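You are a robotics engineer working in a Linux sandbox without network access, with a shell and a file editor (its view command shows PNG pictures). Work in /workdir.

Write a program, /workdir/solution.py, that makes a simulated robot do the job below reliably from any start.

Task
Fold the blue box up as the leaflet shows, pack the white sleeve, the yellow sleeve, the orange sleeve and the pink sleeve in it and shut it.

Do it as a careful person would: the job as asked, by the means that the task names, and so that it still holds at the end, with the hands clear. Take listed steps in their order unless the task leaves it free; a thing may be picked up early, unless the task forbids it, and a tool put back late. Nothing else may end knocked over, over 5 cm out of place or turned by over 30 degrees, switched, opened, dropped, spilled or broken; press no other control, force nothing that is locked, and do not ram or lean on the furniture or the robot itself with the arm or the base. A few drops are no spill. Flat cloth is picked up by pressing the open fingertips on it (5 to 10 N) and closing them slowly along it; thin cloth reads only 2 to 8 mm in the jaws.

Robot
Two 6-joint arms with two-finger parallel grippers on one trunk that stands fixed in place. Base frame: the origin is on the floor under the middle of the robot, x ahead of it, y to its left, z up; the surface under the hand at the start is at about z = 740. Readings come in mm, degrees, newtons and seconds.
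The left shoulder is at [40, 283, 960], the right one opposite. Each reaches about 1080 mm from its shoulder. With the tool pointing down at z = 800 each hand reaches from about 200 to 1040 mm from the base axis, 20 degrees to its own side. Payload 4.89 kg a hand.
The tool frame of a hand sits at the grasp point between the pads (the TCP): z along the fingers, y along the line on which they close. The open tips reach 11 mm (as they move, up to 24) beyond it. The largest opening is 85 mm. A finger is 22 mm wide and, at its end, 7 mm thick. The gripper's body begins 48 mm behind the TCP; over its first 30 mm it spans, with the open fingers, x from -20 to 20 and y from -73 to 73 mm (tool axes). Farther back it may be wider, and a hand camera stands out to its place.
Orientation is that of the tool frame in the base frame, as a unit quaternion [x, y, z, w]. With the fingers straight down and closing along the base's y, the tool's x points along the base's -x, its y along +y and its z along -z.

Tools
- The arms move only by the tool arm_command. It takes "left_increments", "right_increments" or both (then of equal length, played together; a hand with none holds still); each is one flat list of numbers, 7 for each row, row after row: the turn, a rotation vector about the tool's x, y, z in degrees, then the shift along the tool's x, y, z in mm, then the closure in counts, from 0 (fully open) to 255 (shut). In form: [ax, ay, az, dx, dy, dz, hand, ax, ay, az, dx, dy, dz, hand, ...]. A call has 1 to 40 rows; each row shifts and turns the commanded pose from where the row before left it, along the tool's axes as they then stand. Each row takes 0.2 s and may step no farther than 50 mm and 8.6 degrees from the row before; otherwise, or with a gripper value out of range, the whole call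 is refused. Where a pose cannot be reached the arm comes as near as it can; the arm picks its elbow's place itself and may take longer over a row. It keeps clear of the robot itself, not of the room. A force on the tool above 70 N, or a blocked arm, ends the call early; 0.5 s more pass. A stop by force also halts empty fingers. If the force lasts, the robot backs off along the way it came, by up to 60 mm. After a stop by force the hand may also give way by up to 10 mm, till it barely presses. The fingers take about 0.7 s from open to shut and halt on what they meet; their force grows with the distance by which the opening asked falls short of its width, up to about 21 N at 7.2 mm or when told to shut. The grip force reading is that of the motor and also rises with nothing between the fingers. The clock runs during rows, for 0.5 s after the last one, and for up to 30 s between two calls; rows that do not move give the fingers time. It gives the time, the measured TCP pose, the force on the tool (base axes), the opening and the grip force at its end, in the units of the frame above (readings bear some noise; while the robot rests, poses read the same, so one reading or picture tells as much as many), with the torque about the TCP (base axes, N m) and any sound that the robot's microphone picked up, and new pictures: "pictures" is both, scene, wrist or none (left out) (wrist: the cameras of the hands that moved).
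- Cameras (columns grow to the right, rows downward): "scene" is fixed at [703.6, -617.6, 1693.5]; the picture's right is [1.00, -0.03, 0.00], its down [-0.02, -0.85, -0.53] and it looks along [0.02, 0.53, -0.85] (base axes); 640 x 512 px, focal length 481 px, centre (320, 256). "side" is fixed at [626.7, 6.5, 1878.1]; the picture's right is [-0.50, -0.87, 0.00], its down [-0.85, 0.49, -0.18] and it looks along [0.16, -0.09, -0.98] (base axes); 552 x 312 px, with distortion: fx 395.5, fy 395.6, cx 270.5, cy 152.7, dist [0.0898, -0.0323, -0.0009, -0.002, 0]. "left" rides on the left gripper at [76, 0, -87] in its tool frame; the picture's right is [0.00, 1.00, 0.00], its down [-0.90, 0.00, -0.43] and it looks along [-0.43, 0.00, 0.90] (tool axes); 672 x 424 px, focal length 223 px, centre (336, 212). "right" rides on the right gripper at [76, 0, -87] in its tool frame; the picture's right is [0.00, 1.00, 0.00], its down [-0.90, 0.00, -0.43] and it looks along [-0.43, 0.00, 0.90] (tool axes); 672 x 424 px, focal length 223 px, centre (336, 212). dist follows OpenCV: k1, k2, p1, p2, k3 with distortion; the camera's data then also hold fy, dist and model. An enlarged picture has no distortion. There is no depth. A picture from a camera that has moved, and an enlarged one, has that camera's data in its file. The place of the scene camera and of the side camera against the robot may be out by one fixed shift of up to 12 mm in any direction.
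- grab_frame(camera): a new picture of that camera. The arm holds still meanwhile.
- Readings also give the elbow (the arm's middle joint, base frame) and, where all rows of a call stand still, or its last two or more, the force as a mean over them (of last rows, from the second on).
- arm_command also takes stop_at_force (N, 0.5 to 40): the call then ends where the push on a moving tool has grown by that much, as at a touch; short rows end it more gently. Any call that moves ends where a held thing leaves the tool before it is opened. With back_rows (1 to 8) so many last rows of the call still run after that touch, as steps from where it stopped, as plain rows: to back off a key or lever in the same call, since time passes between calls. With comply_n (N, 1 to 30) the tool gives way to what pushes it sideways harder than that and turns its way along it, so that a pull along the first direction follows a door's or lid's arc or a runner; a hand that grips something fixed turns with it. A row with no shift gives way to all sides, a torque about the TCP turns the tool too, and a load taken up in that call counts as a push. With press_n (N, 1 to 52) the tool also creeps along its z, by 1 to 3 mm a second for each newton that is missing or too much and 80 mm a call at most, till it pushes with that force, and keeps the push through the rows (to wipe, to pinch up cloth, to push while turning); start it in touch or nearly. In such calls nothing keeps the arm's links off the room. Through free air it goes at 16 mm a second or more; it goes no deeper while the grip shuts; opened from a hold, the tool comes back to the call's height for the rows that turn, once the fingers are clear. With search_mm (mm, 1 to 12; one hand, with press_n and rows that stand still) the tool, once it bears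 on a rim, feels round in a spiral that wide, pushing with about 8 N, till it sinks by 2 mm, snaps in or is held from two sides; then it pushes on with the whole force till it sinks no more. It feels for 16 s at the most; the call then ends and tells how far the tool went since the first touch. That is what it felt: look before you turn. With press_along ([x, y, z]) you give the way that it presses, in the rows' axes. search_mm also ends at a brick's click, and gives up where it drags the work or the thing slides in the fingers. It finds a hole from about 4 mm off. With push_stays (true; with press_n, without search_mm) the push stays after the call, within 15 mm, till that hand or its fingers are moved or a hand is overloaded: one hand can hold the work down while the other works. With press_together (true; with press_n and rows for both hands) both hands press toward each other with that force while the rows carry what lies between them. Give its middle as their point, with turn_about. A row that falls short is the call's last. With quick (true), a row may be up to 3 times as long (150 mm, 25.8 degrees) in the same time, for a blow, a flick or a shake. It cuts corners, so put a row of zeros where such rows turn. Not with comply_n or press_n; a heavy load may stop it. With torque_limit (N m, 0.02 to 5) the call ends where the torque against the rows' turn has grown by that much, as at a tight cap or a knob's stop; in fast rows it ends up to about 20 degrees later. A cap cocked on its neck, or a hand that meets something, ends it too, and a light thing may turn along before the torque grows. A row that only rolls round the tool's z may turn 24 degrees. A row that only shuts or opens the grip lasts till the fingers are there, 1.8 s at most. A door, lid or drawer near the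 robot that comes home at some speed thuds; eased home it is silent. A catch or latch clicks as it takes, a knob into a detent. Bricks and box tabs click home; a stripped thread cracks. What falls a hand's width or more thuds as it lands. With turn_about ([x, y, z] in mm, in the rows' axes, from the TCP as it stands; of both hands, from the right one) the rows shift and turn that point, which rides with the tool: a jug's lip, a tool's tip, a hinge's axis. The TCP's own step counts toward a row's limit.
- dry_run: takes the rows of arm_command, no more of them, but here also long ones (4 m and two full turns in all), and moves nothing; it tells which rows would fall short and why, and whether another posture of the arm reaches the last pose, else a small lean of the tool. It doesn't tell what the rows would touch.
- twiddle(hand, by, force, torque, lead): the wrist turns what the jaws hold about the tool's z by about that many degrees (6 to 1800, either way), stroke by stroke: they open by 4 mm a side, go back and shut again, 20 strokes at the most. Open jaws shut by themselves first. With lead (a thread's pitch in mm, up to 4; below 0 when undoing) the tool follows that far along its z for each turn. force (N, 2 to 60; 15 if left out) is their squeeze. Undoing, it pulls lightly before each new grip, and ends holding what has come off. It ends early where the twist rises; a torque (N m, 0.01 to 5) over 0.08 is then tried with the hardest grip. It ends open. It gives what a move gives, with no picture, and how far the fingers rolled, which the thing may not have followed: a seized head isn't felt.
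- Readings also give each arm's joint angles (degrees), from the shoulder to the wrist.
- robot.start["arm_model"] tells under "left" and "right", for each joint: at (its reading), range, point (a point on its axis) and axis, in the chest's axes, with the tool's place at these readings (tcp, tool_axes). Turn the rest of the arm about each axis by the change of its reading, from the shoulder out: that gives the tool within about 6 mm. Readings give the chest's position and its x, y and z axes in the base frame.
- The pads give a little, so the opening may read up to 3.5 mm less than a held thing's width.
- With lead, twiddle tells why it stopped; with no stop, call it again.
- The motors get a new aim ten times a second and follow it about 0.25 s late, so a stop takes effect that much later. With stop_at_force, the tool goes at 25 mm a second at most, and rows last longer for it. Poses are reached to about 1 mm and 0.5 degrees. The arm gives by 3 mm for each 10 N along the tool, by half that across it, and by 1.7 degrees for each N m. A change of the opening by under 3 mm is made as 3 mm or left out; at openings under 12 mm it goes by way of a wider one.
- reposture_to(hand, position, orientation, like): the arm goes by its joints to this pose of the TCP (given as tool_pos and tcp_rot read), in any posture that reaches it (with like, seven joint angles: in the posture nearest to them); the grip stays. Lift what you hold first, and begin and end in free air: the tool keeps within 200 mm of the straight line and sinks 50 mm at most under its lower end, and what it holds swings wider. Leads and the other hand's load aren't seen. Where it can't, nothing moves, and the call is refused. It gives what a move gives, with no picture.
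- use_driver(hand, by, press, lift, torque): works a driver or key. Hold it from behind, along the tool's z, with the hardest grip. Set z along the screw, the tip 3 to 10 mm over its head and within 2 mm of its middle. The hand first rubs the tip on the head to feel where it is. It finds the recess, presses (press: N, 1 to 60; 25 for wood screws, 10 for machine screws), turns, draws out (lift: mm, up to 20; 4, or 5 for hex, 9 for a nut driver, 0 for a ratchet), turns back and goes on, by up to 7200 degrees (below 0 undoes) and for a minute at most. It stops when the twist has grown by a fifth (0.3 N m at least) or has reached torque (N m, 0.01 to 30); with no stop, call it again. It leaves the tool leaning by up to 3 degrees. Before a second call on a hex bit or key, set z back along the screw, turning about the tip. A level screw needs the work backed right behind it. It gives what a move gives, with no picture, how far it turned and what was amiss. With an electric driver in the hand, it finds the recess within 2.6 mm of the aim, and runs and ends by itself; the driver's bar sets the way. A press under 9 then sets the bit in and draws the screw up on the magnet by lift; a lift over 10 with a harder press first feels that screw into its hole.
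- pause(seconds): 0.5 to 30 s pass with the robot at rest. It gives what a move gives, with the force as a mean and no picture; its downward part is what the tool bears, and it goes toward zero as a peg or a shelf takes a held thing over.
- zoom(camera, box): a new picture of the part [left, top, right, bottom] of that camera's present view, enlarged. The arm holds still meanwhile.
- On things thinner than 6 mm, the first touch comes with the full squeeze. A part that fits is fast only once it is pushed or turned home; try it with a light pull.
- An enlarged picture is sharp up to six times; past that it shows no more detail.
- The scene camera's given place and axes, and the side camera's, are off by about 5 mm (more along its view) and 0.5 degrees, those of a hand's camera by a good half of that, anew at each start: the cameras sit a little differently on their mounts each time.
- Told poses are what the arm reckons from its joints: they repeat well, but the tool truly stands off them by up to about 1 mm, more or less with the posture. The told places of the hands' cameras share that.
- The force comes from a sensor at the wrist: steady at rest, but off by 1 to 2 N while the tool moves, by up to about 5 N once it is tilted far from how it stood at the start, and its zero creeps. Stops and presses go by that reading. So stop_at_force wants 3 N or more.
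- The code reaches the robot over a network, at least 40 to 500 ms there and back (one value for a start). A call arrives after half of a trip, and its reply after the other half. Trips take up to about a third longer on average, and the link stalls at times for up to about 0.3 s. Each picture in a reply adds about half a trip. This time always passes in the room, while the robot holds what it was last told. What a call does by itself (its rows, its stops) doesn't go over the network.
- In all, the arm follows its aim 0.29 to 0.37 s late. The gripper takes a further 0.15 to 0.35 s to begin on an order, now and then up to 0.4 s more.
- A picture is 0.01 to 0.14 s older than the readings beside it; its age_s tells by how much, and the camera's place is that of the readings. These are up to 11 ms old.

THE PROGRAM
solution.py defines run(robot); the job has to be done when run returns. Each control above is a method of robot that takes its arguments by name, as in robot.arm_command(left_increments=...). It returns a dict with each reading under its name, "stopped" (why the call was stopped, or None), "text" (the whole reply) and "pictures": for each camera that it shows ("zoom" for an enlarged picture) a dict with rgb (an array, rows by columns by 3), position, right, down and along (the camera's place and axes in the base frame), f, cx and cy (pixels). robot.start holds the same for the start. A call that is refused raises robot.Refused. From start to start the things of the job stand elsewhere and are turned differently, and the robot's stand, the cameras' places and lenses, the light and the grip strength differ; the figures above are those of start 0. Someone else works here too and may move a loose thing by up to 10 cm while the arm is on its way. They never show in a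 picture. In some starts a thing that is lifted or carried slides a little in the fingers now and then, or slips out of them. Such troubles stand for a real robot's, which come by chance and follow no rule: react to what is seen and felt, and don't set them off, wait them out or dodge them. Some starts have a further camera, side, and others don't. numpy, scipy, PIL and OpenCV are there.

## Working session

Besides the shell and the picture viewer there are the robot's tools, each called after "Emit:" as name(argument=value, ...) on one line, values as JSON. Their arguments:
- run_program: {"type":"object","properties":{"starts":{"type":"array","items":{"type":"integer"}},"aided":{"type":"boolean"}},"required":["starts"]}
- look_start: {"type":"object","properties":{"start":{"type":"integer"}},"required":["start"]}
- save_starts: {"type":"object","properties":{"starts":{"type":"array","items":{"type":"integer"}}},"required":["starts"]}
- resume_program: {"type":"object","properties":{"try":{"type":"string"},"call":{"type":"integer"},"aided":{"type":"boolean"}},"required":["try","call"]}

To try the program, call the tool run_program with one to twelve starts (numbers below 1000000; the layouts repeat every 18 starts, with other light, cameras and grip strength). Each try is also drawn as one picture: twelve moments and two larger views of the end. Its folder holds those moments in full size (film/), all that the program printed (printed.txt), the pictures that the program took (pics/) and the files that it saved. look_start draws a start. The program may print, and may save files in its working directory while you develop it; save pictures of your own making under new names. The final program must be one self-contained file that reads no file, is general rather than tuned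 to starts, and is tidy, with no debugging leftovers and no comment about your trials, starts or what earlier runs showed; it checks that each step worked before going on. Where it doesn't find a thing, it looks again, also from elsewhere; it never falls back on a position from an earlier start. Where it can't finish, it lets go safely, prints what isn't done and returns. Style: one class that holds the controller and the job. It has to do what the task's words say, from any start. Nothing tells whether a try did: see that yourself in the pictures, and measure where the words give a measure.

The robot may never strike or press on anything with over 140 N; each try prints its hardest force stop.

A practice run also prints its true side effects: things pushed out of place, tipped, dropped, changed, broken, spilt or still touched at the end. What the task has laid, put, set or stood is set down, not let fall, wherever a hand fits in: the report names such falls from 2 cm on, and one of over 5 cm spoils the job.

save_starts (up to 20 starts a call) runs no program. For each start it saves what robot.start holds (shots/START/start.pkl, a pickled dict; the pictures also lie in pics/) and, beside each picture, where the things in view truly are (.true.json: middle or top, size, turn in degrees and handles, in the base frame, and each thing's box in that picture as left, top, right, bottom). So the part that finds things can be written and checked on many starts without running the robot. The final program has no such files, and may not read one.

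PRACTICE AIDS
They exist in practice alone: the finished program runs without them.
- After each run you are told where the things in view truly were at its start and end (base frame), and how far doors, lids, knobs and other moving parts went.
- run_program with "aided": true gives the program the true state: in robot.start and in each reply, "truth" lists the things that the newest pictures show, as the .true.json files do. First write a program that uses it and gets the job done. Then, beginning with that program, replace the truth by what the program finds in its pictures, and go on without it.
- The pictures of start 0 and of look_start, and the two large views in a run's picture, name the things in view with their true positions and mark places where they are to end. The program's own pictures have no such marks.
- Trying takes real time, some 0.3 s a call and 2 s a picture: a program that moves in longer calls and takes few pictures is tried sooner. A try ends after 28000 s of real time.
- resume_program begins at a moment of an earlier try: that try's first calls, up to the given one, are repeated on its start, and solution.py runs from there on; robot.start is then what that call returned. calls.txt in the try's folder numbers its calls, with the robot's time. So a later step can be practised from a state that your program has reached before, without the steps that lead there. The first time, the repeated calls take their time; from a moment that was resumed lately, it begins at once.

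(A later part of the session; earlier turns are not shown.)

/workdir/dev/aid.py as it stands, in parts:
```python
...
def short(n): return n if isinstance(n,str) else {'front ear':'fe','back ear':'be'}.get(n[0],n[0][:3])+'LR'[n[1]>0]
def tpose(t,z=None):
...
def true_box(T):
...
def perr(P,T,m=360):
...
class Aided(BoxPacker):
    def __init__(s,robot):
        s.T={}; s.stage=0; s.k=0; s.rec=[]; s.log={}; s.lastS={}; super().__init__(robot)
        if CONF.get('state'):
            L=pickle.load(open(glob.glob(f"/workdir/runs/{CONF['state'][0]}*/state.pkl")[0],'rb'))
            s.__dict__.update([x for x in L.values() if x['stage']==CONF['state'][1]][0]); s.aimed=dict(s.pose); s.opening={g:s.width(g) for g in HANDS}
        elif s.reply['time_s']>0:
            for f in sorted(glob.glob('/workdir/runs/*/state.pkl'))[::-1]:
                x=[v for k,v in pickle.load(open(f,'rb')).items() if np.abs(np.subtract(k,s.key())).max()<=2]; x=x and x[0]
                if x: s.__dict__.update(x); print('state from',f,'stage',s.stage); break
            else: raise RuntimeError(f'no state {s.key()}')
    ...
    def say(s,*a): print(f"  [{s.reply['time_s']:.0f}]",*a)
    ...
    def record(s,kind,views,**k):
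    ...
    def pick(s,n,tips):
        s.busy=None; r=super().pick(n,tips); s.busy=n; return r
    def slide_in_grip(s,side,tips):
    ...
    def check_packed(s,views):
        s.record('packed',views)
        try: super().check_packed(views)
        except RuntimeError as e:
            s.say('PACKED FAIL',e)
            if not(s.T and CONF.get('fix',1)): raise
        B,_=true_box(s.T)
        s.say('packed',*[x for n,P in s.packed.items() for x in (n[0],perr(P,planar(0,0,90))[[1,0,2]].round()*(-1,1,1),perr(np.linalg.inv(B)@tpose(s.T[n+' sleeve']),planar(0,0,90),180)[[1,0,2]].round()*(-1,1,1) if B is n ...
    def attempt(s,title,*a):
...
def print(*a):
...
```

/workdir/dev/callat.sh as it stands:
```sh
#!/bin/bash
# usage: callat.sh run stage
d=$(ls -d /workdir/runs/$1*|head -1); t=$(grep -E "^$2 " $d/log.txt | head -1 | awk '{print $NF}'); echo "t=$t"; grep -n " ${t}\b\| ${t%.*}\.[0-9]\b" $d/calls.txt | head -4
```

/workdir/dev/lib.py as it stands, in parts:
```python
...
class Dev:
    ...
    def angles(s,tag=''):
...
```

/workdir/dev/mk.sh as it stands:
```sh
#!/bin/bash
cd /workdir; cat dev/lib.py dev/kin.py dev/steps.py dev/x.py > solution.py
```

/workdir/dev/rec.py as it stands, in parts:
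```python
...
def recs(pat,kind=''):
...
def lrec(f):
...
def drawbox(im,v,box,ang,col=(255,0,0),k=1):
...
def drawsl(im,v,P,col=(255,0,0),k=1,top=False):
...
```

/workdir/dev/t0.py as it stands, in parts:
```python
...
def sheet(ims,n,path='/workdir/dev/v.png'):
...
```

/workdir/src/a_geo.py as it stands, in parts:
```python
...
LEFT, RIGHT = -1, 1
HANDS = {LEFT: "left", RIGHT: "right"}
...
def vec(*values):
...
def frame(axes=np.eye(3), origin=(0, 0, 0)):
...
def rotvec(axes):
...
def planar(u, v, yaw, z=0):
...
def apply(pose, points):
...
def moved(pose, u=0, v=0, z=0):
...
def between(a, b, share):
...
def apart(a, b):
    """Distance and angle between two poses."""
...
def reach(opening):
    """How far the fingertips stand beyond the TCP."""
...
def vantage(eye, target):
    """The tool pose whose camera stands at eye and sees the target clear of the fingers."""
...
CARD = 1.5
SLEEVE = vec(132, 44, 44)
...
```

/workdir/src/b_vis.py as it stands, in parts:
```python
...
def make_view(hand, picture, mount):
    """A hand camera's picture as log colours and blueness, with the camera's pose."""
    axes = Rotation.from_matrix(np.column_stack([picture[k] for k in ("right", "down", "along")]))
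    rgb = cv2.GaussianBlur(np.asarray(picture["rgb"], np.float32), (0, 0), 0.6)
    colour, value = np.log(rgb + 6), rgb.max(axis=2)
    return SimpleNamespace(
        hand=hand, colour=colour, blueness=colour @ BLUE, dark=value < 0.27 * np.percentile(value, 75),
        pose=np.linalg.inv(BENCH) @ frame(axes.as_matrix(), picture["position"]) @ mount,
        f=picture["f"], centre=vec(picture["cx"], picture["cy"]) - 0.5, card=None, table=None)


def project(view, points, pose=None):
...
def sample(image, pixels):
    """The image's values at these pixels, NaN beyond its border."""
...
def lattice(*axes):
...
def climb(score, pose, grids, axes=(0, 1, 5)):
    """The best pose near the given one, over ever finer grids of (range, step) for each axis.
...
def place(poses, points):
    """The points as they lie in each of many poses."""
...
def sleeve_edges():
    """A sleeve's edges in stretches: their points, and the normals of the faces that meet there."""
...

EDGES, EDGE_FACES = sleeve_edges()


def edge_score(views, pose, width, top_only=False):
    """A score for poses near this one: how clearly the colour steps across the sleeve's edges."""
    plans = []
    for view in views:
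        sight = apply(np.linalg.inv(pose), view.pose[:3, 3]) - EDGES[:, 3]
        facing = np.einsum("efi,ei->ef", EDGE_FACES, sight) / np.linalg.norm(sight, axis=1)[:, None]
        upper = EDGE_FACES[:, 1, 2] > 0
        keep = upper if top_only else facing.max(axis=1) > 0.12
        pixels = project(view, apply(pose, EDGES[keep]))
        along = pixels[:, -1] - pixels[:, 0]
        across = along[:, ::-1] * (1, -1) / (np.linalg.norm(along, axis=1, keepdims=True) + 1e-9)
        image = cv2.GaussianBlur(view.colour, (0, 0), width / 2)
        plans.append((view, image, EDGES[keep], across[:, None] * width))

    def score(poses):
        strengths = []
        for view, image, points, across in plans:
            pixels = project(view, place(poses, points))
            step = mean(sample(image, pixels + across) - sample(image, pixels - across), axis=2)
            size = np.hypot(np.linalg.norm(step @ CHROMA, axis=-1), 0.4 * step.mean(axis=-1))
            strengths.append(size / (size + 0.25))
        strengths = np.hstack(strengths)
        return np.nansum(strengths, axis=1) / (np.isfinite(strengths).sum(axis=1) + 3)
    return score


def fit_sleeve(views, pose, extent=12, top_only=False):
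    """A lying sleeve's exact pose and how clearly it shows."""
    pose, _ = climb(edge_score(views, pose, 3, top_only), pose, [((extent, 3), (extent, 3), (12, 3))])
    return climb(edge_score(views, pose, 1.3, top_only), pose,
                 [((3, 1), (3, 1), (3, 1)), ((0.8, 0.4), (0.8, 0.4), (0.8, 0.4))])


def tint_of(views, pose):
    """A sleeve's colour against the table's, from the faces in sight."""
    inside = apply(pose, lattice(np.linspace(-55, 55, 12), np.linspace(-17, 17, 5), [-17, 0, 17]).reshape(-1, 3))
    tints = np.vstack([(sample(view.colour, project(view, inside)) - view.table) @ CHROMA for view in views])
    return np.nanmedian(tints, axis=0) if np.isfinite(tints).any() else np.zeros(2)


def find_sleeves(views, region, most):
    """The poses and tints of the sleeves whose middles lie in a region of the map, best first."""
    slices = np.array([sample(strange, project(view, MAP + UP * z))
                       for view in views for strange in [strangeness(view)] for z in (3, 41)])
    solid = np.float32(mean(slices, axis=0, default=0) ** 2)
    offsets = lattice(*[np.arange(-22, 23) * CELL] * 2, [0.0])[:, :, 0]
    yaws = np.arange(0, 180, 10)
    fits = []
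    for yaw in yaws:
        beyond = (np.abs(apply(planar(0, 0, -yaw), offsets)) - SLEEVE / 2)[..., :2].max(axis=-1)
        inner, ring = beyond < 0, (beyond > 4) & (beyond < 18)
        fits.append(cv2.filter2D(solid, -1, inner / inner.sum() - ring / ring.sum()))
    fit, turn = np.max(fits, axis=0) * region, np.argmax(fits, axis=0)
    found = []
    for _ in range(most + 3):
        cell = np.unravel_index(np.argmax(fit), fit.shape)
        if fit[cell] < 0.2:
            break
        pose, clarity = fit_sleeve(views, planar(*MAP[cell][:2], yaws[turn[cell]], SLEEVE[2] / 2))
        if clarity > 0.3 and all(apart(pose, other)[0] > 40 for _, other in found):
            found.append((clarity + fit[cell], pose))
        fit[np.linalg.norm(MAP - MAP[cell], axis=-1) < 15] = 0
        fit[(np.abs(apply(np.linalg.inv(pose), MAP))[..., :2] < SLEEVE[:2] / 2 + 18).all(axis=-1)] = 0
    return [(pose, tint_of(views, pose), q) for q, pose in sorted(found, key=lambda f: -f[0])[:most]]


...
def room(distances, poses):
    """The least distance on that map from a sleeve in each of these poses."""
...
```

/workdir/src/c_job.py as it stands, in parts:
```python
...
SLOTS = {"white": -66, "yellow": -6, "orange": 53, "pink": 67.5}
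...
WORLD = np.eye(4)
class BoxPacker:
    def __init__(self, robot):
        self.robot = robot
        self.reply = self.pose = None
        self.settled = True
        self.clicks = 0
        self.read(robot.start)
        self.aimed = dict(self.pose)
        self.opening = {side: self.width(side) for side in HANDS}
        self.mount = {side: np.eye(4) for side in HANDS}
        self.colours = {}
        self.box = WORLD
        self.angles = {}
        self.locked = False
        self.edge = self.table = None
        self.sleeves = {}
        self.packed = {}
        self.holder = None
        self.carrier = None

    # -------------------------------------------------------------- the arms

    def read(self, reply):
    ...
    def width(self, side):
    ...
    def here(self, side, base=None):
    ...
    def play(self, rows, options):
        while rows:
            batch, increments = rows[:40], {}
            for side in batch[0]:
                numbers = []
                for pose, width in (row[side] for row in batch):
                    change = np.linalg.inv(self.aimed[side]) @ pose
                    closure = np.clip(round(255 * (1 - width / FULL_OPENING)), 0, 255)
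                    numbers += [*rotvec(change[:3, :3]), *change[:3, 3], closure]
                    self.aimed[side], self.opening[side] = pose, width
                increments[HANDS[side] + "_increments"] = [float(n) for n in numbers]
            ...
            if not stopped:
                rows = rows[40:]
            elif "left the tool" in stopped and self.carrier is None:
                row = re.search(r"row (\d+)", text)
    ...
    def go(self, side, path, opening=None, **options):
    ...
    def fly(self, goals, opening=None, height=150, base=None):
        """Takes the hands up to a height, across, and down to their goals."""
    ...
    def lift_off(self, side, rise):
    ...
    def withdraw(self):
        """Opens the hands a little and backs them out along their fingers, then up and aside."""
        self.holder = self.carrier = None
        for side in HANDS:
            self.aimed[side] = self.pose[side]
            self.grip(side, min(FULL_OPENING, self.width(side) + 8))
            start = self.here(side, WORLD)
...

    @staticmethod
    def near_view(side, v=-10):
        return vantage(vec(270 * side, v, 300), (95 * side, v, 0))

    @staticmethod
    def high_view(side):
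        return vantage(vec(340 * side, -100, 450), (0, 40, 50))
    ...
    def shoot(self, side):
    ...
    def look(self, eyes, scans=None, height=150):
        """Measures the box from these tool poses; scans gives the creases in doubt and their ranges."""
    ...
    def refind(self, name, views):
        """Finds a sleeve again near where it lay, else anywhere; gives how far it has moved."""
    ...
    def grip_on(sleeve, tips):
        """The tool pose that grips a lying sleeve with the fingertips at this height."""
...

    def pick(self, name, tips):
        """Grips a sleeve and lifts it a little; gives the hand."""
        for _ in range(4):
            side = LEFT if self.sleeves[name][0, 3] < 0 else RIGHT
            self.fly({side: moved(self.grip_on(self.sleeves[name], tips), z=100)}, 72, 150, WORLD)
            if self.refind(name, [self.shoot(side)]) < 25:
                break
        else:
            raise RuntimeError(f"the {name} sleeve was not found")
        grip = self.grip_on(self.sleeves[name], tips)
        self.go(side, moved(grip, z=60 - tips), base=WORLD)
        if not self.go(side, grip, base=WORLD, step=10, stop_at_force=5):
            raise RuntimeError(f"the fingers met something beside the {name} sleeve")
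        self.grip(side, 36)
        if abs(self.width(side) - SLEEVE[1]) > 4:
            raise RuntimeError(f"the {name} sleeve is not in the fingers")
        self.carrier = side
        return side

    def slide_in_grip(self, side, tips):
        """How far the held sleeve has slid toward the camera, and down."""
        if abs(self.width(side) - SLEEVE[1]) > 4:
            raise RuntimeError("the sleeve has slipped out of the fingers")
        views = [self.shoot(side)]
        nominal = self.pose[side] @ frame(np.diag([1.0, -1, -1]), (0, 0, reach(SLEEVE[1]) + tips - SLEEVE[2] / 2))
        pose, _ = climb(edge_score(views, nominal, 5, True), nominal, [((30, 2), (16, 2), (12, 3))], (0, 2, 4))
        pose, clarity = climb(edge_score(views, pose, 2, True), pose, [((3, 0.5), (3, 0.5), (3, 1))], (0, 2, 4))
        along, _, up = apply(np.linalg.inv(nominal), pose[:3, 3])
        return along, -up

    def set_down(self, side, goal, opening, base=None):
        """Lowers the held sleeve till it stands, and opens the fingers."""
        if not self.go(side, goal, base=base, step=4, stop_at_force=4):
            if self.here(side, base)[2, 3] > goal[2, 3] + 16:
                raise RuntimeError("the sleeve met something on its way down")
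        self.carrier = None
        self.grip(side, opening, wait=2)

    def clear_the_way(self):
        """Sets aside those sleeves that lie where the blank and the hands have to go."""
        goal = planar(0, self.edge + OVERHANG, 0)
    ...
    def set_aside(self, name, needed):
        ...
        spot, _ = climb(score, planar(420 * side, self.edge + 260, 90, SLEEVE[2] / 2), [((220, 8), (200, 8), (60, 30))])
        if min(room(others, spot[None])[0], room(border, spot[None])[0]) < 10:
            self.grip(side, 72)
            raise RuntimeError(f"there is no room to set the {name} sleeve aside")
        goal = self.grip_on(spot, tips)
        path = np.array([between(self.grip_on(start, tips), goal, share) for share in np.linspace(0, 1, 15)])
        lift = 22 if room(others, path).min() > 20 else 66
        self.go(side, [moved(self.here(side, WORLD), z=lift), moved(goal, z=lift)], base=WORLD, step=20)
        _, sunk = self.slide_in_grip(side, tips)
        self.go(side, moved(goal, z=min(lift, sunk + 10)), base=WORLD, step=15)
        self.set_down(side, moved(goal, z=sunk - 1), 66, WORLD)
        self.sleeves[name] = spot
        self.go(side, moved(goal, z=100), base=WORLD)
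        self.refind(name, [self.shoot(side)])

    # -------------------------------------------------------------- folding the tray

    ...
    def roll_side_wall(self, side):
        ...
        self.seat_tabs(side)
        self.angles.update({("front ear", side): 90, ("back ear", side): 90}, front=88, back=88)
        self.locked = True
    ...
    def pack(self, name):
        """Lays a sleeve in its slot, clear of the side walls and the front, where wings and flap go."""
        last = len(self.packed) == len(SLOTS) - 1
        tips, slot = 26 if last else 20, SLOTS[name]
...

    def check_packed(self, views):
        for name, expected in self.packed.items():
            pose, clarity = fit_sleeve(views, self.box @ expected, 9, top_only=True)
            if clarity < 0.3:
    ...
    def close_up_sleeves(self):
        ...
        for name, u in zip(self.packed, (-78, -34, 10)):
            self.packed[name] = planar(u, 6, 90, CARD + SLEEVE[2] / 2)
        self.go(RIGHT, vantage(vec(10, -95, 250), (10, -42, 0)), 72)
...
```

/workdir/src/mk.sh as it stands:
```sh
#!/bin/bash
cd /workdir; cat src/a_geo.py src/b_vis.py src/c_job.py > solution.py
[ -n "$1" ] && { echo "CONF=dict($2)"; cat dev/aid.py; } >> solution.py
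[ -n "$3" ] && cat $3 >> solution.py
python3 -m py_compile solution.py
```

```bash
cd /workdir && cat dev/t0.py | head -20; cat > dev/t3.py <<'E'
exec(open('/workdir/dev/rec.py').read())
I=[]
for f in recs('051','locate')[:3]:
    R=lrec(f); B,ang=true_box(R['T']); A={**R['angles'],**ang}
    print(R['f'],{short(k):round(v) for k,v in R['angles'].items()},{short(k):round(v) for k,v in ang.items()})
    for v in R['V'][:1]:
        im=cv2.resize(v.rgb,None,fx=4,fy=4,interpolation=cv2.INTER_CUBIC); drawbox(im,v,B,A,k=4)
        c=(project(v,apply(B,(0,30,90)))*4).astype(int); I.append(cv2.resize(im[max(0,c[1]-400):c[1]+400,c[0]-400:c[0]+400],(660,660)))
cv2.imwrite('/workdir/dev/v.png',np.hstack(I[:2])[...,::-1])
E
python3 dev/t3.py
```

```text
import sys,pickle,json,glob
exec(open('/workdir/src/a_geo.py').read()); 
import os
if os.path.exists('/workdir/src/b_vis.py'): exec(open('/workdir/src/b_vis.py').read())
np.set_printoptions(precision=1,suppress=True,linewidth=200)
from PIL import Image
STARTS=sorted(int(p.split('/')[-1]) for p in glob.glob('/workdir/shots/*'))
def load(s):
    st=pickle.load(open(f'/workdir/shots/{s}/start.pkl','rb')); T={}
    for f in glob.glob(f'/workdir/shots/{s}/pics/*.true.json'):
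        for t in json.load(open(f))['things']: T[t['name']]=t
    return st,T
def tpose(t,z=None):
    P=np.linalg.inv(BENCH)@planar(*t['centre'][:2],t['yaw'],t['centre'][2])
    if z is not None: P[2,3]=z
    return P
def sheet(ims,n,path='/workdir/dev/v.png'):
    h,w=ims[0].shape[:2]; W=np.zeros((h*((len(ims)+n-1)//n),w*n,3),np.uint8)
    for i,m in enumerate(ims): W[(i//n)*h:(i//n)*h+m.shape[0],(i%n)*w:(i%n)*w+m.shape[1]]=m if m.ndim==3 else m[...,None]
    Image.fromarray(W).save(path)
051_start14/12_023_locate {'lid': 4, 'back': 88, 'front': 88, 'feR': 90, 'beR': 90, 'feL': 90, 'beL': 90, 'outL': 90, 'topL': 90, 'outR': 90, 'topR': 90, 'innL': 90, 'innR': 90} {'winR': 1, 'winL': 0, 'flap': 0, 'topR': 89, 'topL': 89, 'lid': 4, 'outR': 90, 'outL': 90, 'innR': 90, 'innL': 90}
051_start14/12_024_locate {'lid': 5, 'back': 88, 'front': 88, 'feR': 90, 'beR': 90, 'feL': 90, 'beL': 90, 'outL': 90, 'topL': 90, 'outR': 90, 'topR': 90, 'innL': 90, 'innR': 90} {'flap': 0, 'winR': 1, 'winL': 0, 'topR': 90, 'topL': 88, 'lid': 4, 'feR': 90, 'feL': 90, 'outR': 90, 'outL': 90}
051_start14/13_026_locate {'lid': 3, 'back': 88, 'front': 88, 'feR': 90, 'beR': 90, 'feL': 90, 'beL': 90, 'outL': 90, 'topL': 90, 'outR': 90, 'topR': 90, 'innL': 90, 'innR': 90} {'winL': 0, 'topL': 88, 'outL': 90, 'innL': 91, 'feL': 90, 'beL': 90, 'lid': 4, 'front': 90, 'flap': 0, 'back': 90}
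```

View /workdir/dev/v.png

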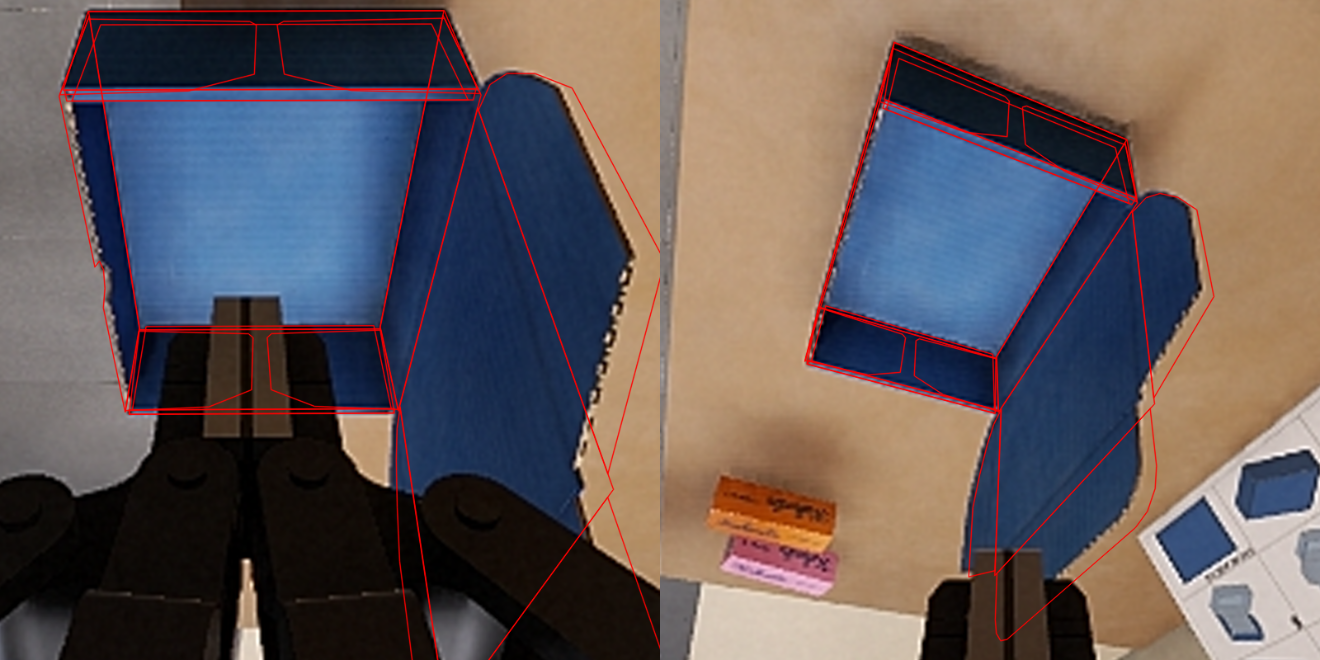

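```bash
cd /workdir && sed -i 's/front=88, back=88)/front=90, back=90)/' src/c_job.py && cat > dev/t3.py <<'E'
exec(open('/workdir/dev/rec.py').read())
I=[]
for f in recs('03,04,05','grip'):
    R=lrec(f); v=R['V'][0]; t=R['T'].get(R['name']+' sleeve')
    if not t: print(R['f'],'no truth'); continue
    P=tpose(t); c=apply(np.linalg.inv(v.tool),P[:3,3]); print(R['f'],R['name'],R['tips'],np.r_[c[0],c[1],c[2]-(reach(44)+R['tips']-22)],t.get('tilt'),t.get('size'))
    im=v.rgb.copy(); drawsl(im,v,P); I.append(cv2.resize(im[:,136:536],(300,318),interpolation=cv2.INTER_AREA))
sheet(I[:16],4)
E
python3 dev/t3.py
```

```text
037_start5/01_003_grip pink 14 [-0.4  0.1 -0.4] 0 [132.0, 44.0, 44.0]
037_start5/01_006_grip orange 14 [ 0.4 -0.1  0.2] 0 [132.0, 44.0, 44.0]
038_start103/01_003_grip orange 14 [ 0.5  0.2 -0.2] 0 [132.0, 44.0, 44.0]
038_start103/01_006_grip white 14 [-0.4 -0.1 -0.8] 0 [132.0, 44.0, 44.0]
038_start14/01_003_grip white 14 [-1.1  0.  -0.2] 0 [132.0, 44.0, 44.0]
038_start3/01_003_grip orange 14 [ 0.2  0.4 -0.4] 0 [132.0, 44.0, 44.0]
038_start3/01_006_grip white 14 [-0.2 -0.   0.7] 0 [132.0, 44.0, 44.0]
044_start0/01_003_grip orange 14 [-0.7  0.6 -0.6] 0 [132.0, 44.0, 44.0]
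044_start0/01_006_grip yellow 14 [-63.5   3.3  -0.5] 1 [132.0, 44.0, 44.0]
044_start103/01_003_grip orange 14 [ 1.3 -0.  -0.3] 0 [132.0, 44.0, 44.0]
044_start103/01_006_grip white 14 [-1.2 -0.5 -0.4] 0 [132.0, 44.0, 44.0]
044_start14/01_003_grip white 14 [ 0.6  0.  -0.2] 0 [132.0, 44.0, 44.0]
044_start3/01_003_grip orange 14 [0.4 0.8 0.5] 0 [132.0, 44.0, 44.0]
044_start3/01_006_grip white 14 [-0.2 -0.2 -0.8] 0 [132.0, 44.0, 44.0]
051_start14/13_027_grip white 20 [-0.8  0.6  1. ] 0 [132.0, 44.0, 44.0]
051_start14/13_028_grip white 20 [-0.3 -0.   0.5] 0 [132.0, 44.0, 44.0]
051_start14/14_032_grip yellow 20 [-1.  -0.3 -0.2] 0 [132.0, 44.0, 44.0]
051_start14/14_033_grip yellow 20 [-1.5  0.  -0.6] 0 [132.0, 44.0, 44.0]
```

View /workdir/dev/v.png

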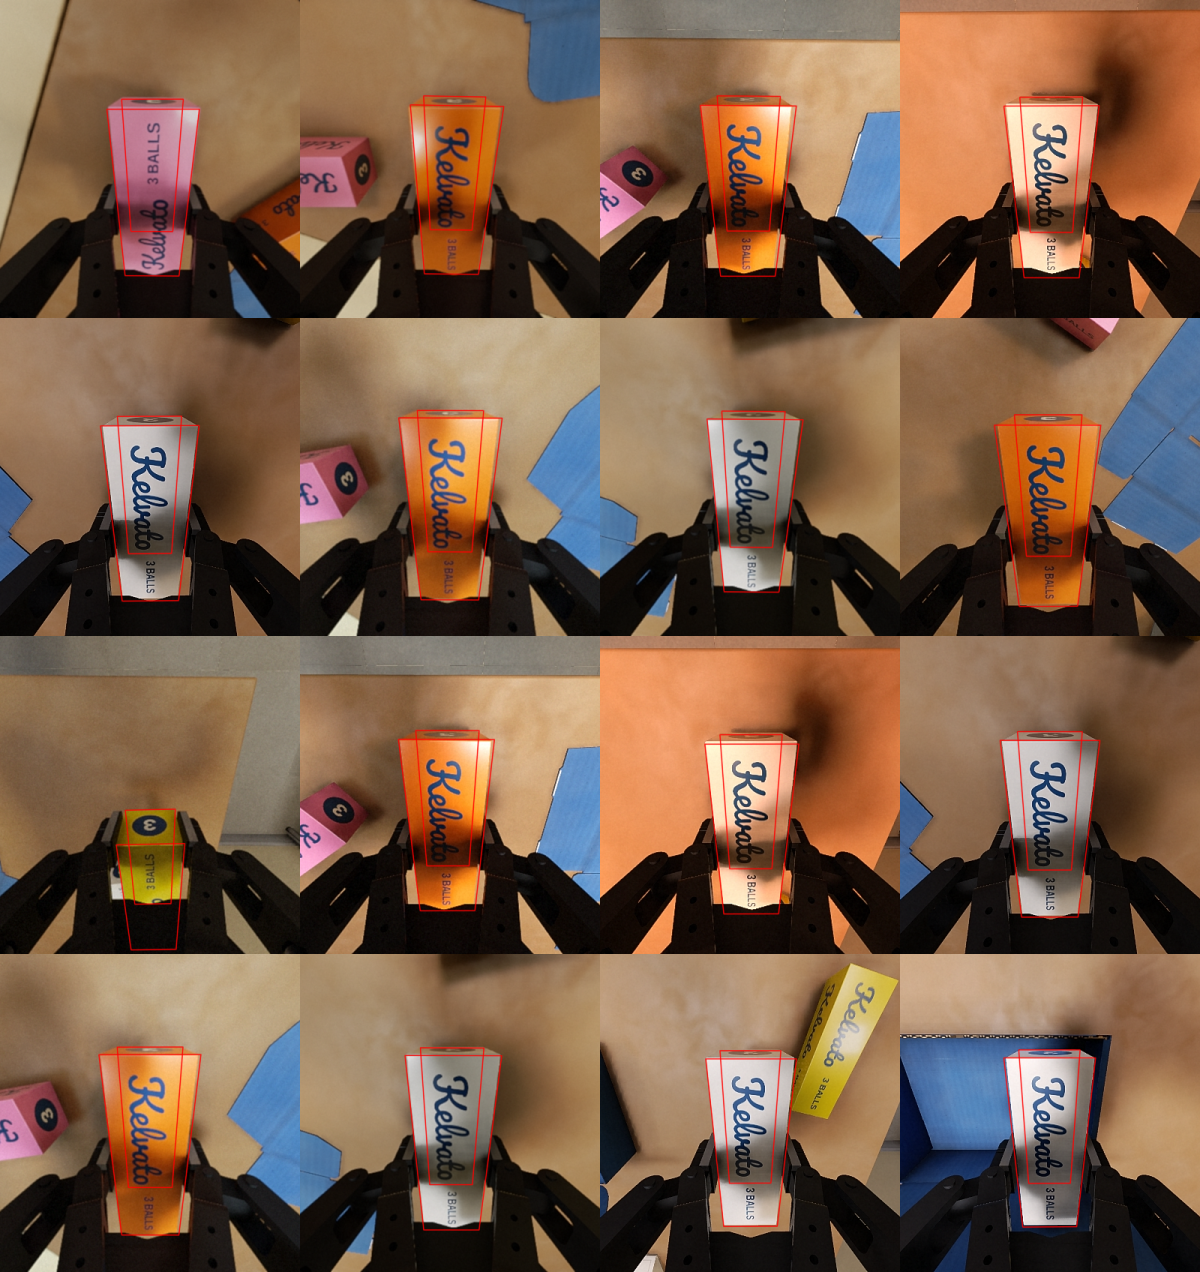

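```bash
cd /workdir && grep -n "yellow\|slide" runs/044_start0/log.txt runs/044_start0/printed.txt | cut -c1-150| head -5; cat > dev/t3.py <<'E'
exec(open('/workdir/dev/rec.py').read())
import time
for f in recs('03,04,05','grip'):
    R=lrec(f); v=R['V'][0]; t=R['T'].get(R['name']+' sleeve'); tips=R['tips']
    P=tpose(t); c=apply(np.linalg.inv(v.tool),P[:3,3]); out=[]
    nominal=v.tool@frame(np.diag([1.0,-1,-1]),(0,0,reach(44)+tips-22)); t0=time.time()
    for top in (True,False):
        pose,_=climb(edge_score([v],nominal,5,top),nominal@frame(origin=(-20,0,0)),[((54,2),(16,4),(12,6))],(0,2,4))
        pose,_=climb(edge_score([v],pose,3,top),pose,[((3,1),(1,1),(4,1),(6,2))],(0,1,2,4))
        pose,q=climb(edge_score([v],pose,1.5,top),pose,[((1,.5),(1,.5),(1,.5),(2,1))],(0,1,2,4))
        D=np.linalg.inv(nominal)@pose; out+=[np.r_[D[0,3],D[1,3],-D[2,3],rotvec(D[:3,:3])[1]],round(q,2)]
    print(R['f'][:17],R['name'][0],np.r_[c[0],c[2]-(reach(44)+tips-22)],*out)
print(time.time()-t0)
E
python3 dev/t3.py
```

```text
runs/044_start0/printed.txt:6:  [40] slide [-3.   3.6] true [-0.7 -0.6] 0 BAD
runs/044_start0/printed.txt:8:  [57] refind yellow 2 err [ 2.5 -1.7  0.4] 
runs/044_start0/printed.txt:10:  [71] slide [-27.   16.8] true [-63.5  -0.5] 1 BAD
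runs/044_start0/printed.txt:11:  [82] refind yellow 66 err [-7.1  2.  -4.4] BAD
037_start5/01_003 p [-0.4 -0.4] [ 1.   0.  -1.5 -0. ] 0.43 [ 0.5  0.  -1.5 -0. ] 0.44
037_start5/01_006 o [0.4 0.2] [-18.9   1.    3.1  -2. ] 0.53 [-21.4   1.    3.3  -0. ] 0.47
038_start103/01_0 o [ 0.5 -0.2] [ 1.   1.   2.5 -2. ] 0.51 [ 1.   1.   2.5 -2. ] 0.51
038_start103/01_0 w [-0.4 -0.8] [ 0.1  0.5  1.3 -0. ] 0.46 [ 0.1  0.5  1.3 -0. ] 0.46
038_start14/01_00 w [-1.1 -0.2] [-1. -0.  2. -0.] 0.44 [-1. -0.  2. -0.] 0.44
038_start3/01_003 o [ 0.2 -0.4] [-17.8   0.5   5.3  -2. ] 0.51 [-17.8   0.5   5.3  -2. ] 0.43
038_start3/01_006 w [-0.2  0.7] [-0.   0.5  1.5 -0. ] 0.39 [-0.   0.5  1.5 -0. ] 0.39
044_start0/01_003 o [-0.7 -0.6] [-0.5 -1.   3.   1. ] 0.55 [-0.5 -1.   3.   1. ] 0.55
044_start0/01_006 y [-63.5  -0.5] [-61.5  -0.   13.9  17. ] 0.4 [-68.7  -0.5  10.2  18. ] 0.43
044_start103/01_0 o [ 1.3 -0.3] [-1.   0.5  4.   1. ] 0.49 [-1.   0.5  4.   1. ] 0.49
044_start103/01_0 w [-1.2 -0.4] [-0.4  0.5  0.8  1. ] 0.47 [-0.4  0.5  0.8  1. ] 0.47
044_start14/01_00 w [ 0.6 -0.2] [ 1.   0.   1.5 -0. ] 0.44 [ 1.   0.   1.5 -0. ] 0.44
044_start3/01_003 o [0.4 0.5] [-16.9   0.    4.2  -2. ] 0.52 [-15.9   0.    4.1  -3. ] 0.44
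044_start3/01_006 w [-0.2 -0.8] [ 0.1  0.   0.8 -0. ] 0.38 [ 0.1  0.   0.8 -0. ] 0.38
051_start14/13_02 w [-0.8  1. ] [-1.   0.   2.5  1. ] 0.43 [-1.   0.   2.5  1. ] 0.43
051_start14/13_02 w [-0.3  0.5] [ 2.5 -0.5  2.   2. ] 0.51 [ 2.5 -0.5  2.   2. ] 0.51
051_start14/14_03 y [-1.  -0.2] [-18.   0.   4.   0.] 0.55 [-23.   -0.5   3.9   4. ] 0.46
051_start14/14_03 y [-1.5 -0.6] [-40.   -0.5   8.   -2. ] 0.59 [-38.1  -0.5   8.   -4. ] 0.57
0.172896146774292grep: runs/044_start0/log.txt: No such file or directory
```

```bash
cd /workdir && python3 - <<'E'
p='src/b_vis.py'; s=open(p).read()
def rep(a,b):
    global s
    assert s.count(a)==1,(s.count(a),a); s=s.replace(a,b)
rep('''EDGES, EDGE_FACES = sleeve_edges()
''','''EDGES, EDGE_FACES = sleeve_edges()
TOP_EDGES = EDGES[EDGE_FACES[:, 1, 2] > 0]
BEYOND_END = lattice(np.linspace(70, 84, 7), [-22, 22], [22])[:, :, 0].swapaxes(0, 1)
''')
rep('''def edge_score(views, pose, width, top_only=False):
    """A score for poses near this one: how clearly the colour steps across the sleeve's edges."""''','''def edge_score(views, pose, width, edges=None):
    """A score for poses near this one: how clearly the colour steps across these edges, or all in sight."""''')
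rep('''        upper = EDGE_FACES[:, 1, 2] > 0
        keep = upper if top_only else facing.max(axis=1) > 0.12
        pixels = project(view, apply(pose, EDGES[keep]))
''','''        points = EDGES[facing.max(axis=1) > 0.12] if edges is None else edges
        pixels = project(view, apply(pose, points))
''')
rep("plans.append((view, image, EDGES[keep], across","plans.append((view, image, points, across")
rep('''def fit_sleeve(views, pose, extent=12, top_only=False):''','''def fit_sleeve(views, pose, extent=12, edges=None):''')
rep("edge_score(views, pose, 3, top_only)","edge_score(views, pose, 3, edges)")
rep("edge_score(views, pose, 1.3, top_only)","edge_score(views, pose, 1.3, edges)")
rep('''def tint_of(views, pose):''','''def fit_held_sleeve(view, pose):
    """The pose of a sleeve between the fingers, which may have slid or tipped from the given one."""
    def score(width):
        edges, beyond = (edge_score([view], pose, width, points) for points in (TOP_EDGES, BEYOND_END))
        return lambda poses: edges(poses) - 0.6 * beyond(poses)

    pose, _ = climb(score(5), pose @ frame(origin=(-18, 0, 0)), [((52, 2), (16, 4), (12, 6))], (0, 2, 4))
    pose, _ = climb(score(3), pose, [((3, 1), (1, 1), (4, 1), (6, 2))], (0, 1, 2, 4))
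    return climb(score(1.5), pose, [((1, 0.5), (1, 0.5), (1, 0.5), (2, 1))], (0, 1, 2, 4))[0]


def tint_of(views, pose):''')
open(p,'w').write(s)
E
cat > dev/t3.py <<'E'
exec(open('/workdir/dev/rec.py').read())
for f in recs('03,04,05','grip'):
    R=lrec(f); v=R['V'][0]; t=R['T'].get(R['name']+' sleeve'); tips=R['tips']
    P=tpose(t); c=apply(np.linalg.inv(v.tool),P[:3,3]); out=[]
    nominal=v.tool@frame(np.diag([1.0,-1,-1]),(0,0,reach(44)+tips-22))
    for d in ((0,0,0),(12,0,7),(-12,0,-7)):
        D=np.linalg.inv(nominal)@fit_held_sleeve(v,nominal@frame(origin=d)); out+=[np.r_[D[0,3],-D[2,3],rotvec(D[:3,:3])[1]]]
    print(R['f'][:17],R['name'][0],np.r_[c[0],c[2]-(reach(44)+tips-22)],*out)
E
python3 dev/t3.py
```

```text
037_start5/01_003 p [-0.4 -0.4] [ 1.  -1.5 -0. ] [ 1.  -1.5 -0. ] [ 1.  -1.5 -0. ]
037_start5/01_006 o [0.4 0.2] [-1.4  3.2 -1. ] [-1.4  2.3 -1. ] [-1.4  3.3 -1. ]
038_start103/01_0 o [ 0.5 -0.2] [ 0.5  3.  -1. ] [ 0.5  3.  -1. ] [ 0.5  3.  -1. ]
038_start103/01_0 w [-0.4 -0.8] [ 0.1  1.3 -0. ] [ 0.1  1.3 -0. ] [ 0.2  1.3 -0. ]
038_start14/01_00 w [-1.1 -0.2] [-0.5  1.  -0. ] [-1.  2. -0.] [-1.  2. -0.]
038_start3/01_003 o [ 0.2 -0.4] [-60.5   5.5  -8. ] [-50.8   6.1 -12. ] [-60.5   5.6  -8. ]
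038_start3/01_006 w [-0.2  0.7] [ 0.   1.5 -0. ] [-0.3  1.7 -0. ] [ 0.   1.5 -0. ]
044_start0/01_003 o [-0.7 -0.6] [-1.   3.5  2. ] [-3.  4.  1.] [-3.  4.  1.]
044_start0/01_006 y [-63.5  -0.5] [-54.4  10.9   6. ] [-49.5   4.5   8. ] [-51.   10.1   6. ]
044_start103/01_0 o [ 1.3 -0.3] [-1.  4.  1.] [ 0.5  2.  -1. ] [-1.  4.  1.]
044_start103/01_0 w [-1.2 -0.4] [ 0.6  1.3 -0. ] [ 0.1  1.8 -0. ] [ 0.2  1.3 -0. ]
044_start14/01_00 w [ 0.6 -0.2] [ 0.5  1.5 -0. ] [ 0.5  1.5 -0. ] [ 0.5  2.  -0. ]
044_start3/01_003 o [0.4 0.5] [-50.    4.5 -10. ] [-50.2   4.5 -10. ] [-60.5   5.5  -8. ]
044_start3/01_006 w [-0.2 -0.8] [ 0.1  0.8 -0. ] [0.5 0.5 0. ] [ 0.2  0.3 -0. ]
051_start14/13_02 w [-0.8  1. ] [-64.5   5.2 -10. ] [42.6  3.4 -6. ] [-69.    5.8  -8. ]
051_start14/13_02 w [-0.3  0.5] [7.  0.5 3. ] [3. 1. 1.] [7.  0.5 3. ]
051_start14/14_03 y [-1.  -0.2] [ 0.  3. -1.] [ 0.1  2.8 -1. ] [-75.1   9.7  -8. ]
051_start14/14_03 y [-1.5 -0.6] [-1.  3.  1.] [-3.  4.  1.] [-1.  3.  1.]
```

```bash
cd /workdir && python3 - <<'E'
p='src/b_vis.py'; s=open(p).read()
def rep(a,b):
    global s
    assert s.count(a)==1,(s.count(a),a); s=s.replace(a,b)
rep('''BEYOND_END = lattice(np.linspace(70, 84, 7), [-22, 22], [22])[:, :, 0].swapaxes(0, 1)
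''','''TOP_FACE = lattice(np.arange(-60, 61, 2.0), np.arange(-16, 17, 2.0), [22.0]).reshape(-1, 3)
''')
a=s.index('def fit_held_sleeve'); b=s.index('def tint_of')
s=s[:a]+'''def lettering(view, pose):
    """A picture in which the dark print of a sleeve about this far away stands out, whatever the light."""
    millimetre = view.f / apply(np.linalg.inv(view.pose), pose[:3, 3])[2]
    return cv2.GaussianBlur(view.red, (0, 0), 1.2 * millimetre) - cv2.GaussianBlur(view.red, (0, 0), 3 * millimetre)


def fit_held_sleeve(view, pose, pattern):
    """Finds the print of a held sleeve, which may have slid or tipped; gives its pose and the likeness."""
    image, tool = lettering(view, pose), np.linalg.inv(pose)

    def score(poses):
        points = place(poses, TOP_FACE)
        seen = sample(image, project(view, points))
        use = np.isfinite(seen + pattern) & (apply(tool, points)[..., 0] > -45)
        a, b = np.where(use, seen, 0), np.where(use, pattern, 0)
        return np.sum(a * b, axis=1) / np.sqrt(np.sum(a * a, axis=1) * np.nansum(pattern ** 2) + 1e-6)

    return climb(score, pose, [((72, 2), (1, 2), (16, 4), (12, 6)), ((2, 1), (2, 1), (4, 1), (6, 2))], (0, 1, 2, 4))


'''+s[b:]
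rep("hand=hand, colour=colour,","hand=hand, colour=colour, red=colour[..., 0].copy(),")
open(p,'w').write(s)
E
cat > dev/t3.py <<'E'
exec(open('/workdir/dev/rec.py').read())
import time
L=recs('03,04,05','')
for f in recs('03,04,05','grip'):
    g=[x for x in L[:L.index(f)] if 'refind' in x][-1]; Q=lrec(g); w=Q['V'][0]
    R=lrec(f); v=R['V'][0]; t=R['T'].get(R['name']+' sleeve'); tips=R['tips']
    S,q=fit_sleeve([w],tpose(Q['T'][R['name']+' sleeve'])); 
    if S[:3,0]@w.tool[:3,0]<0: S=S@planar(0,0,180)
    pat=sample(lettering(w,S),project(w,apply(S,TOP_FACE)))
    P=tpose(t); c=apply(np.linalg.inv(v.tool),P[:3,3]); out=[]
    nominal=v.tool@frame(np.diag([1.0,-1,-1]),(0,0,reach(44)+tips-22)); t0=time.time()
    for d in ((0,0,0),(13,0,7)):
        X,q=fit_held_sleeve(v,nominal@frame(origin=d),pat); D=np.linalg.inv(nominal)@X; out+=[np.r_[D[0,3],-D[2,3],rotvec(D[:3,:3])[1]],round(q,2)]
    print(R['f'][:17],R['name'][0],np.r_[c[0],c[2]-(reach(44)+tips-22)],*out)
print(time.time()-t0)
E
python3 dev/t3.py
```

```text
037_start5/01_003 p [-0.4 -0.4] [ 1. -1. -0.] 0.85 [ 1. -1. -0.] 0.77
037_start5/01_006 o [0.4 0.2] [-2.   0.2  2. ] 0.91 [ 0. -1.  0.] 0.91
038_start103/01_0 o [ 0.5 -0.2] [ 0.  1. -0.] 0.87 [ 1. -1. -0.] 0.87
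038_start103/01_0 w [-0.4 -0.8] [-1.  1.  2.] 0.76 [-1.   1.2  2. ] 0.75
038_start14/01_00 w [-1.1 -0.2] [-2.  1.  2.] 0.86 [-2.  1.  2.] 0.85
038_start3/01_003 o [ 0.2 -0.4] [ 2. -1. -2.] 0.88 [ 1. -1. -0.] 0.88
038_start3/01_006 w [-0.2  0.7] [ 0. -0. -0.] 0.88 [ 0. -0. -0.] 0.88
044_start0/01_003 o [-0.7 -0.6] [ 6.2 -1.8 -6. ] 0.79 [ 5.1 -1.8 -4. ] 0.87
044_start0/01_006 y [-63.5  -0.5] [7.1 7.1 6. ] 0.28 [5.2 8.4 8. ] 0.27
044_start103/01_0 o [ 1.3 -0.3] [ 1. -1.  0.] 0.87 [ 3. -2. -2.] 0.88
044_start103/01_0 w [-1.2 -0.4] [ 1. -1.  0.] 0.78 [ 1. -1.  0.] 0.77
044_start14/01_00 w [ 0.6 -0.2] [-1.  1.  2.] 0.9 [-1.   1.2  2. ] 0.88
044_start3/01_003 o [0.4 0.5] [-3.7  1.2  6. ] 0.86 [-0.9  0.2  2. ] 0.91
044_start3/01_006 w [-0.2 -0.8] [-1. -1.  2.] 0.86 [-1. -1.  2.] 0.86
051_start14/13_02 w [-0.8  1. ] [ 2.   0.2 -2. ] 0.92 [ 1. -0.  0.] 0.91
051_start14/13_02 w [-0.3  0.5] [-2.  3.  2.] 0.94 [-0.  2.  0.] 0.92
051_start14/14_03 y [-1.  -0.2] [ 0.  1. -0.] 0.9 [-0.9  0.2  2. ] 0.89
051_start14/14_03 y [-1.5 -0.6] [ 1. -1. -0.] 0.93 [-0.9  0.2  2. ] 0.93
2.6108593940734863
```

```bash
cd /workdir && python3 - <<'E'
p='src/b_vis.py'; s=open(p).read()
def rep(a,b):
    global s
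    assert s.count(a)==1,(s.count(a),a); s=s.replace(a,b)
rep("""    return climb(score, pose, [((72, 2), (1, 2), (16, 4), (12, 6)), ((2, 1), (2, 1), (4, 1), (6, 2))], (0, 1, 2, 4))
""","""    fine = ((3, 1), (1, 1), (2, 1), (4, 2))
    return climb(score, pose, [((40, 2), (0, 1), (16, 4), (18, 6)), fine, fine], (0, 1, 2, 4))
""")
rep("return [(pose, tint_of(views, pose), q) for q, pose in sorted(found, key=lambda f: -f[0])[:most]]","return [(pose, tint_of(views, pose)) for _, pose in sorted(found, key=lambda f: -f[0])[:most]]")
open(p,'w').write(s)

p='src/c_job.py'; s=open(p).read()
rep("""        self.carrier = None

    # ---""","""        self.load = None

    # ---""")
rep('elif "left the tool" in stopped and self.carrier is None:','elif "left the tool" in stopped and not self.load:')
rep('''        """Opens the hands a little and backs them out along their fingers, then up and aside."""
        self.holder = self.carrier = None
        for side in HANDS:
            self.aimed[side] = self.pose[side]
''','''        """Puts back what is carried, opens the hands a little and backs them out, up and aside."""
        self.holder, self.aimed = None, dict(self.pose)
        self.put_back()
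        for side in HANDS:
''')
a=s.index('    def pick(self, name, tips):'); b=s.index('    def clear_the_way')
s=s[:a]+'''    def pick(self, name, tips):
        """Grips a sleeve by its middle; gives the hand."""
        grasp = frame(np.diag([1.0, -1, -1]), (0, 0, reach(SLEEVE[1]) + tips - SLEEVE[2] / 2))
        for _ in range(6):
            side = LEFT if self.sleeves[name][0, 3] < 0 else RIGHT
            self.fly({side: moved(self.grip_on(self.sleeves[name], tips), z=100)}, 62, 150, WORLD)
            view = self.shoot(side)
            if self.refind(name, [view]) > 25:
                continue
            grip = self.grip_on(self.sleeves[name], tips)
            pattern = sample(lettering(view, grip @ grasp), project(view, apply(grip @ grasp, TOP_FACE)))
            self.go(side, moved(grip, z=60 - tips), base=WORLD)
            if self.go(side, grip, base=WORLD, step=10, stop_at_force=5):
                self.grip(side, 36)
                load = SimpleNamespace(side=side, grasp=grasp, pattern=pattern, source=grip)
                if self.find_grasp(load) and apart(load.grasp, grasp)[0] < 8:
                    self.load = load
                    return side
                self.grip(side, 62)
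            self.lift_off(side, 90)
        raise RuntimeError(f"the {name} sleeve could not be gripped")

    def find_grasp(self, load):
        """Measures how a sleeve sits in the fingers; false if it is not there, or far askew."""
        if abs(self.width(load.side) - SLEEVE[1]) > 4:
            return False
        view = self.shoot(load.side)
        tool = self.pose[load.side]
        pose, likeness = fit_held_sleeve(view, tool @ load.grasp, load.pattern)
        shift, turn = apart(pose, tool @ load.grasp)
        if likeness > 0.5 and (shift > 3 or turn > 4.5):
            load.grasp = np.linalg.inv(tool) @ pose
        return likeness > 0.5 and abs(load.grasp[0, 3]) < 25 and abs(load.grasp[2, 0]) < 0.25

    def carry(self, path, base=None, **options):
        """Takes the held sleeve along a path, allowing for how it has slid in the fingers by now."""
        if not self.find_grasp(self.load):
            raise RuntimeError("the sleeve has slipped in the fingers")
        return self.go(self.load.side, [pose @ np.linalg.inv(self.load.grasp) for pose in path], base=base, **options)

    def set_down(self, goal, opening, base=None):
        """Lowers the held sleeve till it stands, and opens the fingers."""
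        side = self.load.side
        self.carry([moved(goal, z=4), moved(goal, z=-1.5)], base, step=4, stop_at_force=4)
        if (self.here(side, base) @ self.load.grasp)[2, 3] > goal[2, 3] + 12:
            raise RuntimeError("the sleeve met something on its way down")
        self.load = None
        self.grip(side, opening, wait=2)

    def put_back(self):
        load, self.load = self.load, None
        if load and abs(self.width(load.side) - SLEEVE[1]) < 4:
            self.fly({load.side: moved(load.source, z=60)}, height=120, base=WORLD)
            self.go(load.side, load.source, base=WORLD, step=5, stop_at_force=4)

'''+s[b:]
a=s.index('        if min(room(others, spot[None])[0], room(border'); b=s.index('    # -------------------------------------------------------------- folding the tray')
s=s[:a]+'''        if min(room(others, spot[None])[0], room(border, spot[None])[0]) < 10:
            raise RuntimeError(f"there is no room to set the {name} sleeve aside")
        start, goal = (self.grip_on(pose, tips) @ level for pose in (start, spot))
        path = np.array([between(start, goal, share) for share in np.linspace(0, 1, 15)])
        lift = 22 if room(others, path).min() > 20 else 66
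        self.go(side, moved(self.here(side, WORLD), z=lift), base=WORLD, step=20)
        self.carry([moved(goal, z=lift)], WORLD, step=20)
        self.carry([moved(goal, z=14)], WORLD, step=15)
        self.set_down(goal, 62, WORLD)
        self.sleeves[name] = spot
        self.lift_off(side, 100)
        self.refind(name, [self.shoot(side)])

'''+s[b:]
rep("""        start, goal = (self.grip_on(pose, tips) @ level for pose in (start, spot))
""","""        start, goal = (self.grip_on(pose, tips) @ self.true_grasp(tips) for pose in (start, spot))
""")
rep("""        grasp = frame(np.diag([1.0, -1, -1]), (0, 0, reach(SLEEVE[1]) + tips - SLEEVE[2] / 2))
        for _ in range(6):""","""        grasp = self.true_grasp(tips)
        for _ in range(6):""")
rep('''    def pick(self, name, tips):''','''    @staticmethod
    def true_grasp(tips):
        """The pose of a sleeve so gripped, in the tool's frame."""
        return frame(np.diag([1.0, -1, -1]), (0, 0, reach(SLEEVE[1]) + tips - SLEEVE[2] / 2))

    def pick(self, name, tips):''')
a=s.index("        last = len(self.packed) == len(SLOTS) - 1"); b=s.index('    def check_packed')
s=s[:a]+'''        slot = SLOTS[name]
        side = self.pick(name, 26 if len(self.packed) == len(SLOTS) - 1 else 20)

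        def over(u, v, bottom):
            return planar(u, v, -90, bottom + SLEEVE[2] / 2)

        self.go(side, moved(self.here(side), z=85), step=25)
        self.carry([over(290 * side, -15, 85)], step=25)
        self.look({-side: self.near_view(-side)})
        self.carry([over(250 * side, -5, 80), over(slot, -3, 80)], step=25)
        for _ in range(3):
            if self.carry([over(slot, -2, 74), over(slot, 0, 62), over(slot, 2, 25), over(slot, 5, 10)],
                          step=8, stop_at_force=5):
                break
            self.lift_off(side, 15)
        else:
            raise RuntimeError(f"the {name} sleeve met something on its way down")
        self.set_down(over(slot, 6, CARD), 48)
        self.packed[name] = over(slot, 6, CARD)
        del self.sleeves[name]
        self.go(side, moved(self.here(side), v=-3, z=55), step=15)
        self.fly({-side: self.high_view(-side)})
        self.go(side, vantage(vec(slot, -95, 250), (slot, -42, 0)), 72)
        self.check_packed([self.shoot(side)])
        self.fly({side: self.high_view(side)}, 0)

'''+s[b:]
rep("9, top_only=True)","9, TOP_EDGES)")
rep("self.packed[name] = planar(u, 6, 90, CARD + SLEEVE[2] / 2)","self.packed[name] = planar(u, 6, -90, CARD + SLEEVE[2] / 2)")
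open(p,'w').write(s)

p='dev/aid.py'; s=open(p).read()
a=s.index('    def slide_in_grip'); b=s.index('    def check_packed')
s=s[:a]+'''    def find_grasp(s,load):
        keep=s.shoot; got=[]; g0=load.grasp
        s.shoot=lambda g:got.append(keep(g)) or got[-1]
        try: r=super().find_grasp(load)
        finally: del s.shoot
        t=s.T.get(s.want+' sleeve')
        if got and t:
            c=apply(np.linalg.inv(s.pose[load.side]),tpose(t)[:3,3]); bad=np.abs(c-load.grasp[:3,3]).max()>3.5
            if bad or not r or load.grasp is not g0: s.record('grip',got,name=s.want,load=dict(vars(load)),g0=g0); s.say('grasp',r,load.grasp[:3,3],round(load.grasp[2,0]*57),'true',c,t.get('tilt'),'BAD' if bad else '')
        elif not r: s.say('grasp none',s.width(load.side))
        return r
'''+s[b:]
rep("s.busy=None; r=super().pick","s.busy=None; s.want=n; r=super().pick")
rep("perr(P,planar(0,0,90))[[1,0,2]]","perr(P,planar(0,0,90),180)[[1,0,2]]")
rep("s.say('state from'" if False else "if x: s.__dict__.update(x);","if x: s.__dict__.update(x); s.angles.update(dict(front=90,back=90) if s.locked else {});")
open(p,'w').write(s)
E
grep -n carrier src/*.py; dev/callat.sh 051 15;  src/mk.sh aid "once=1"
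```

```text
t=600.8
316:316 600.8 s arm_command
```

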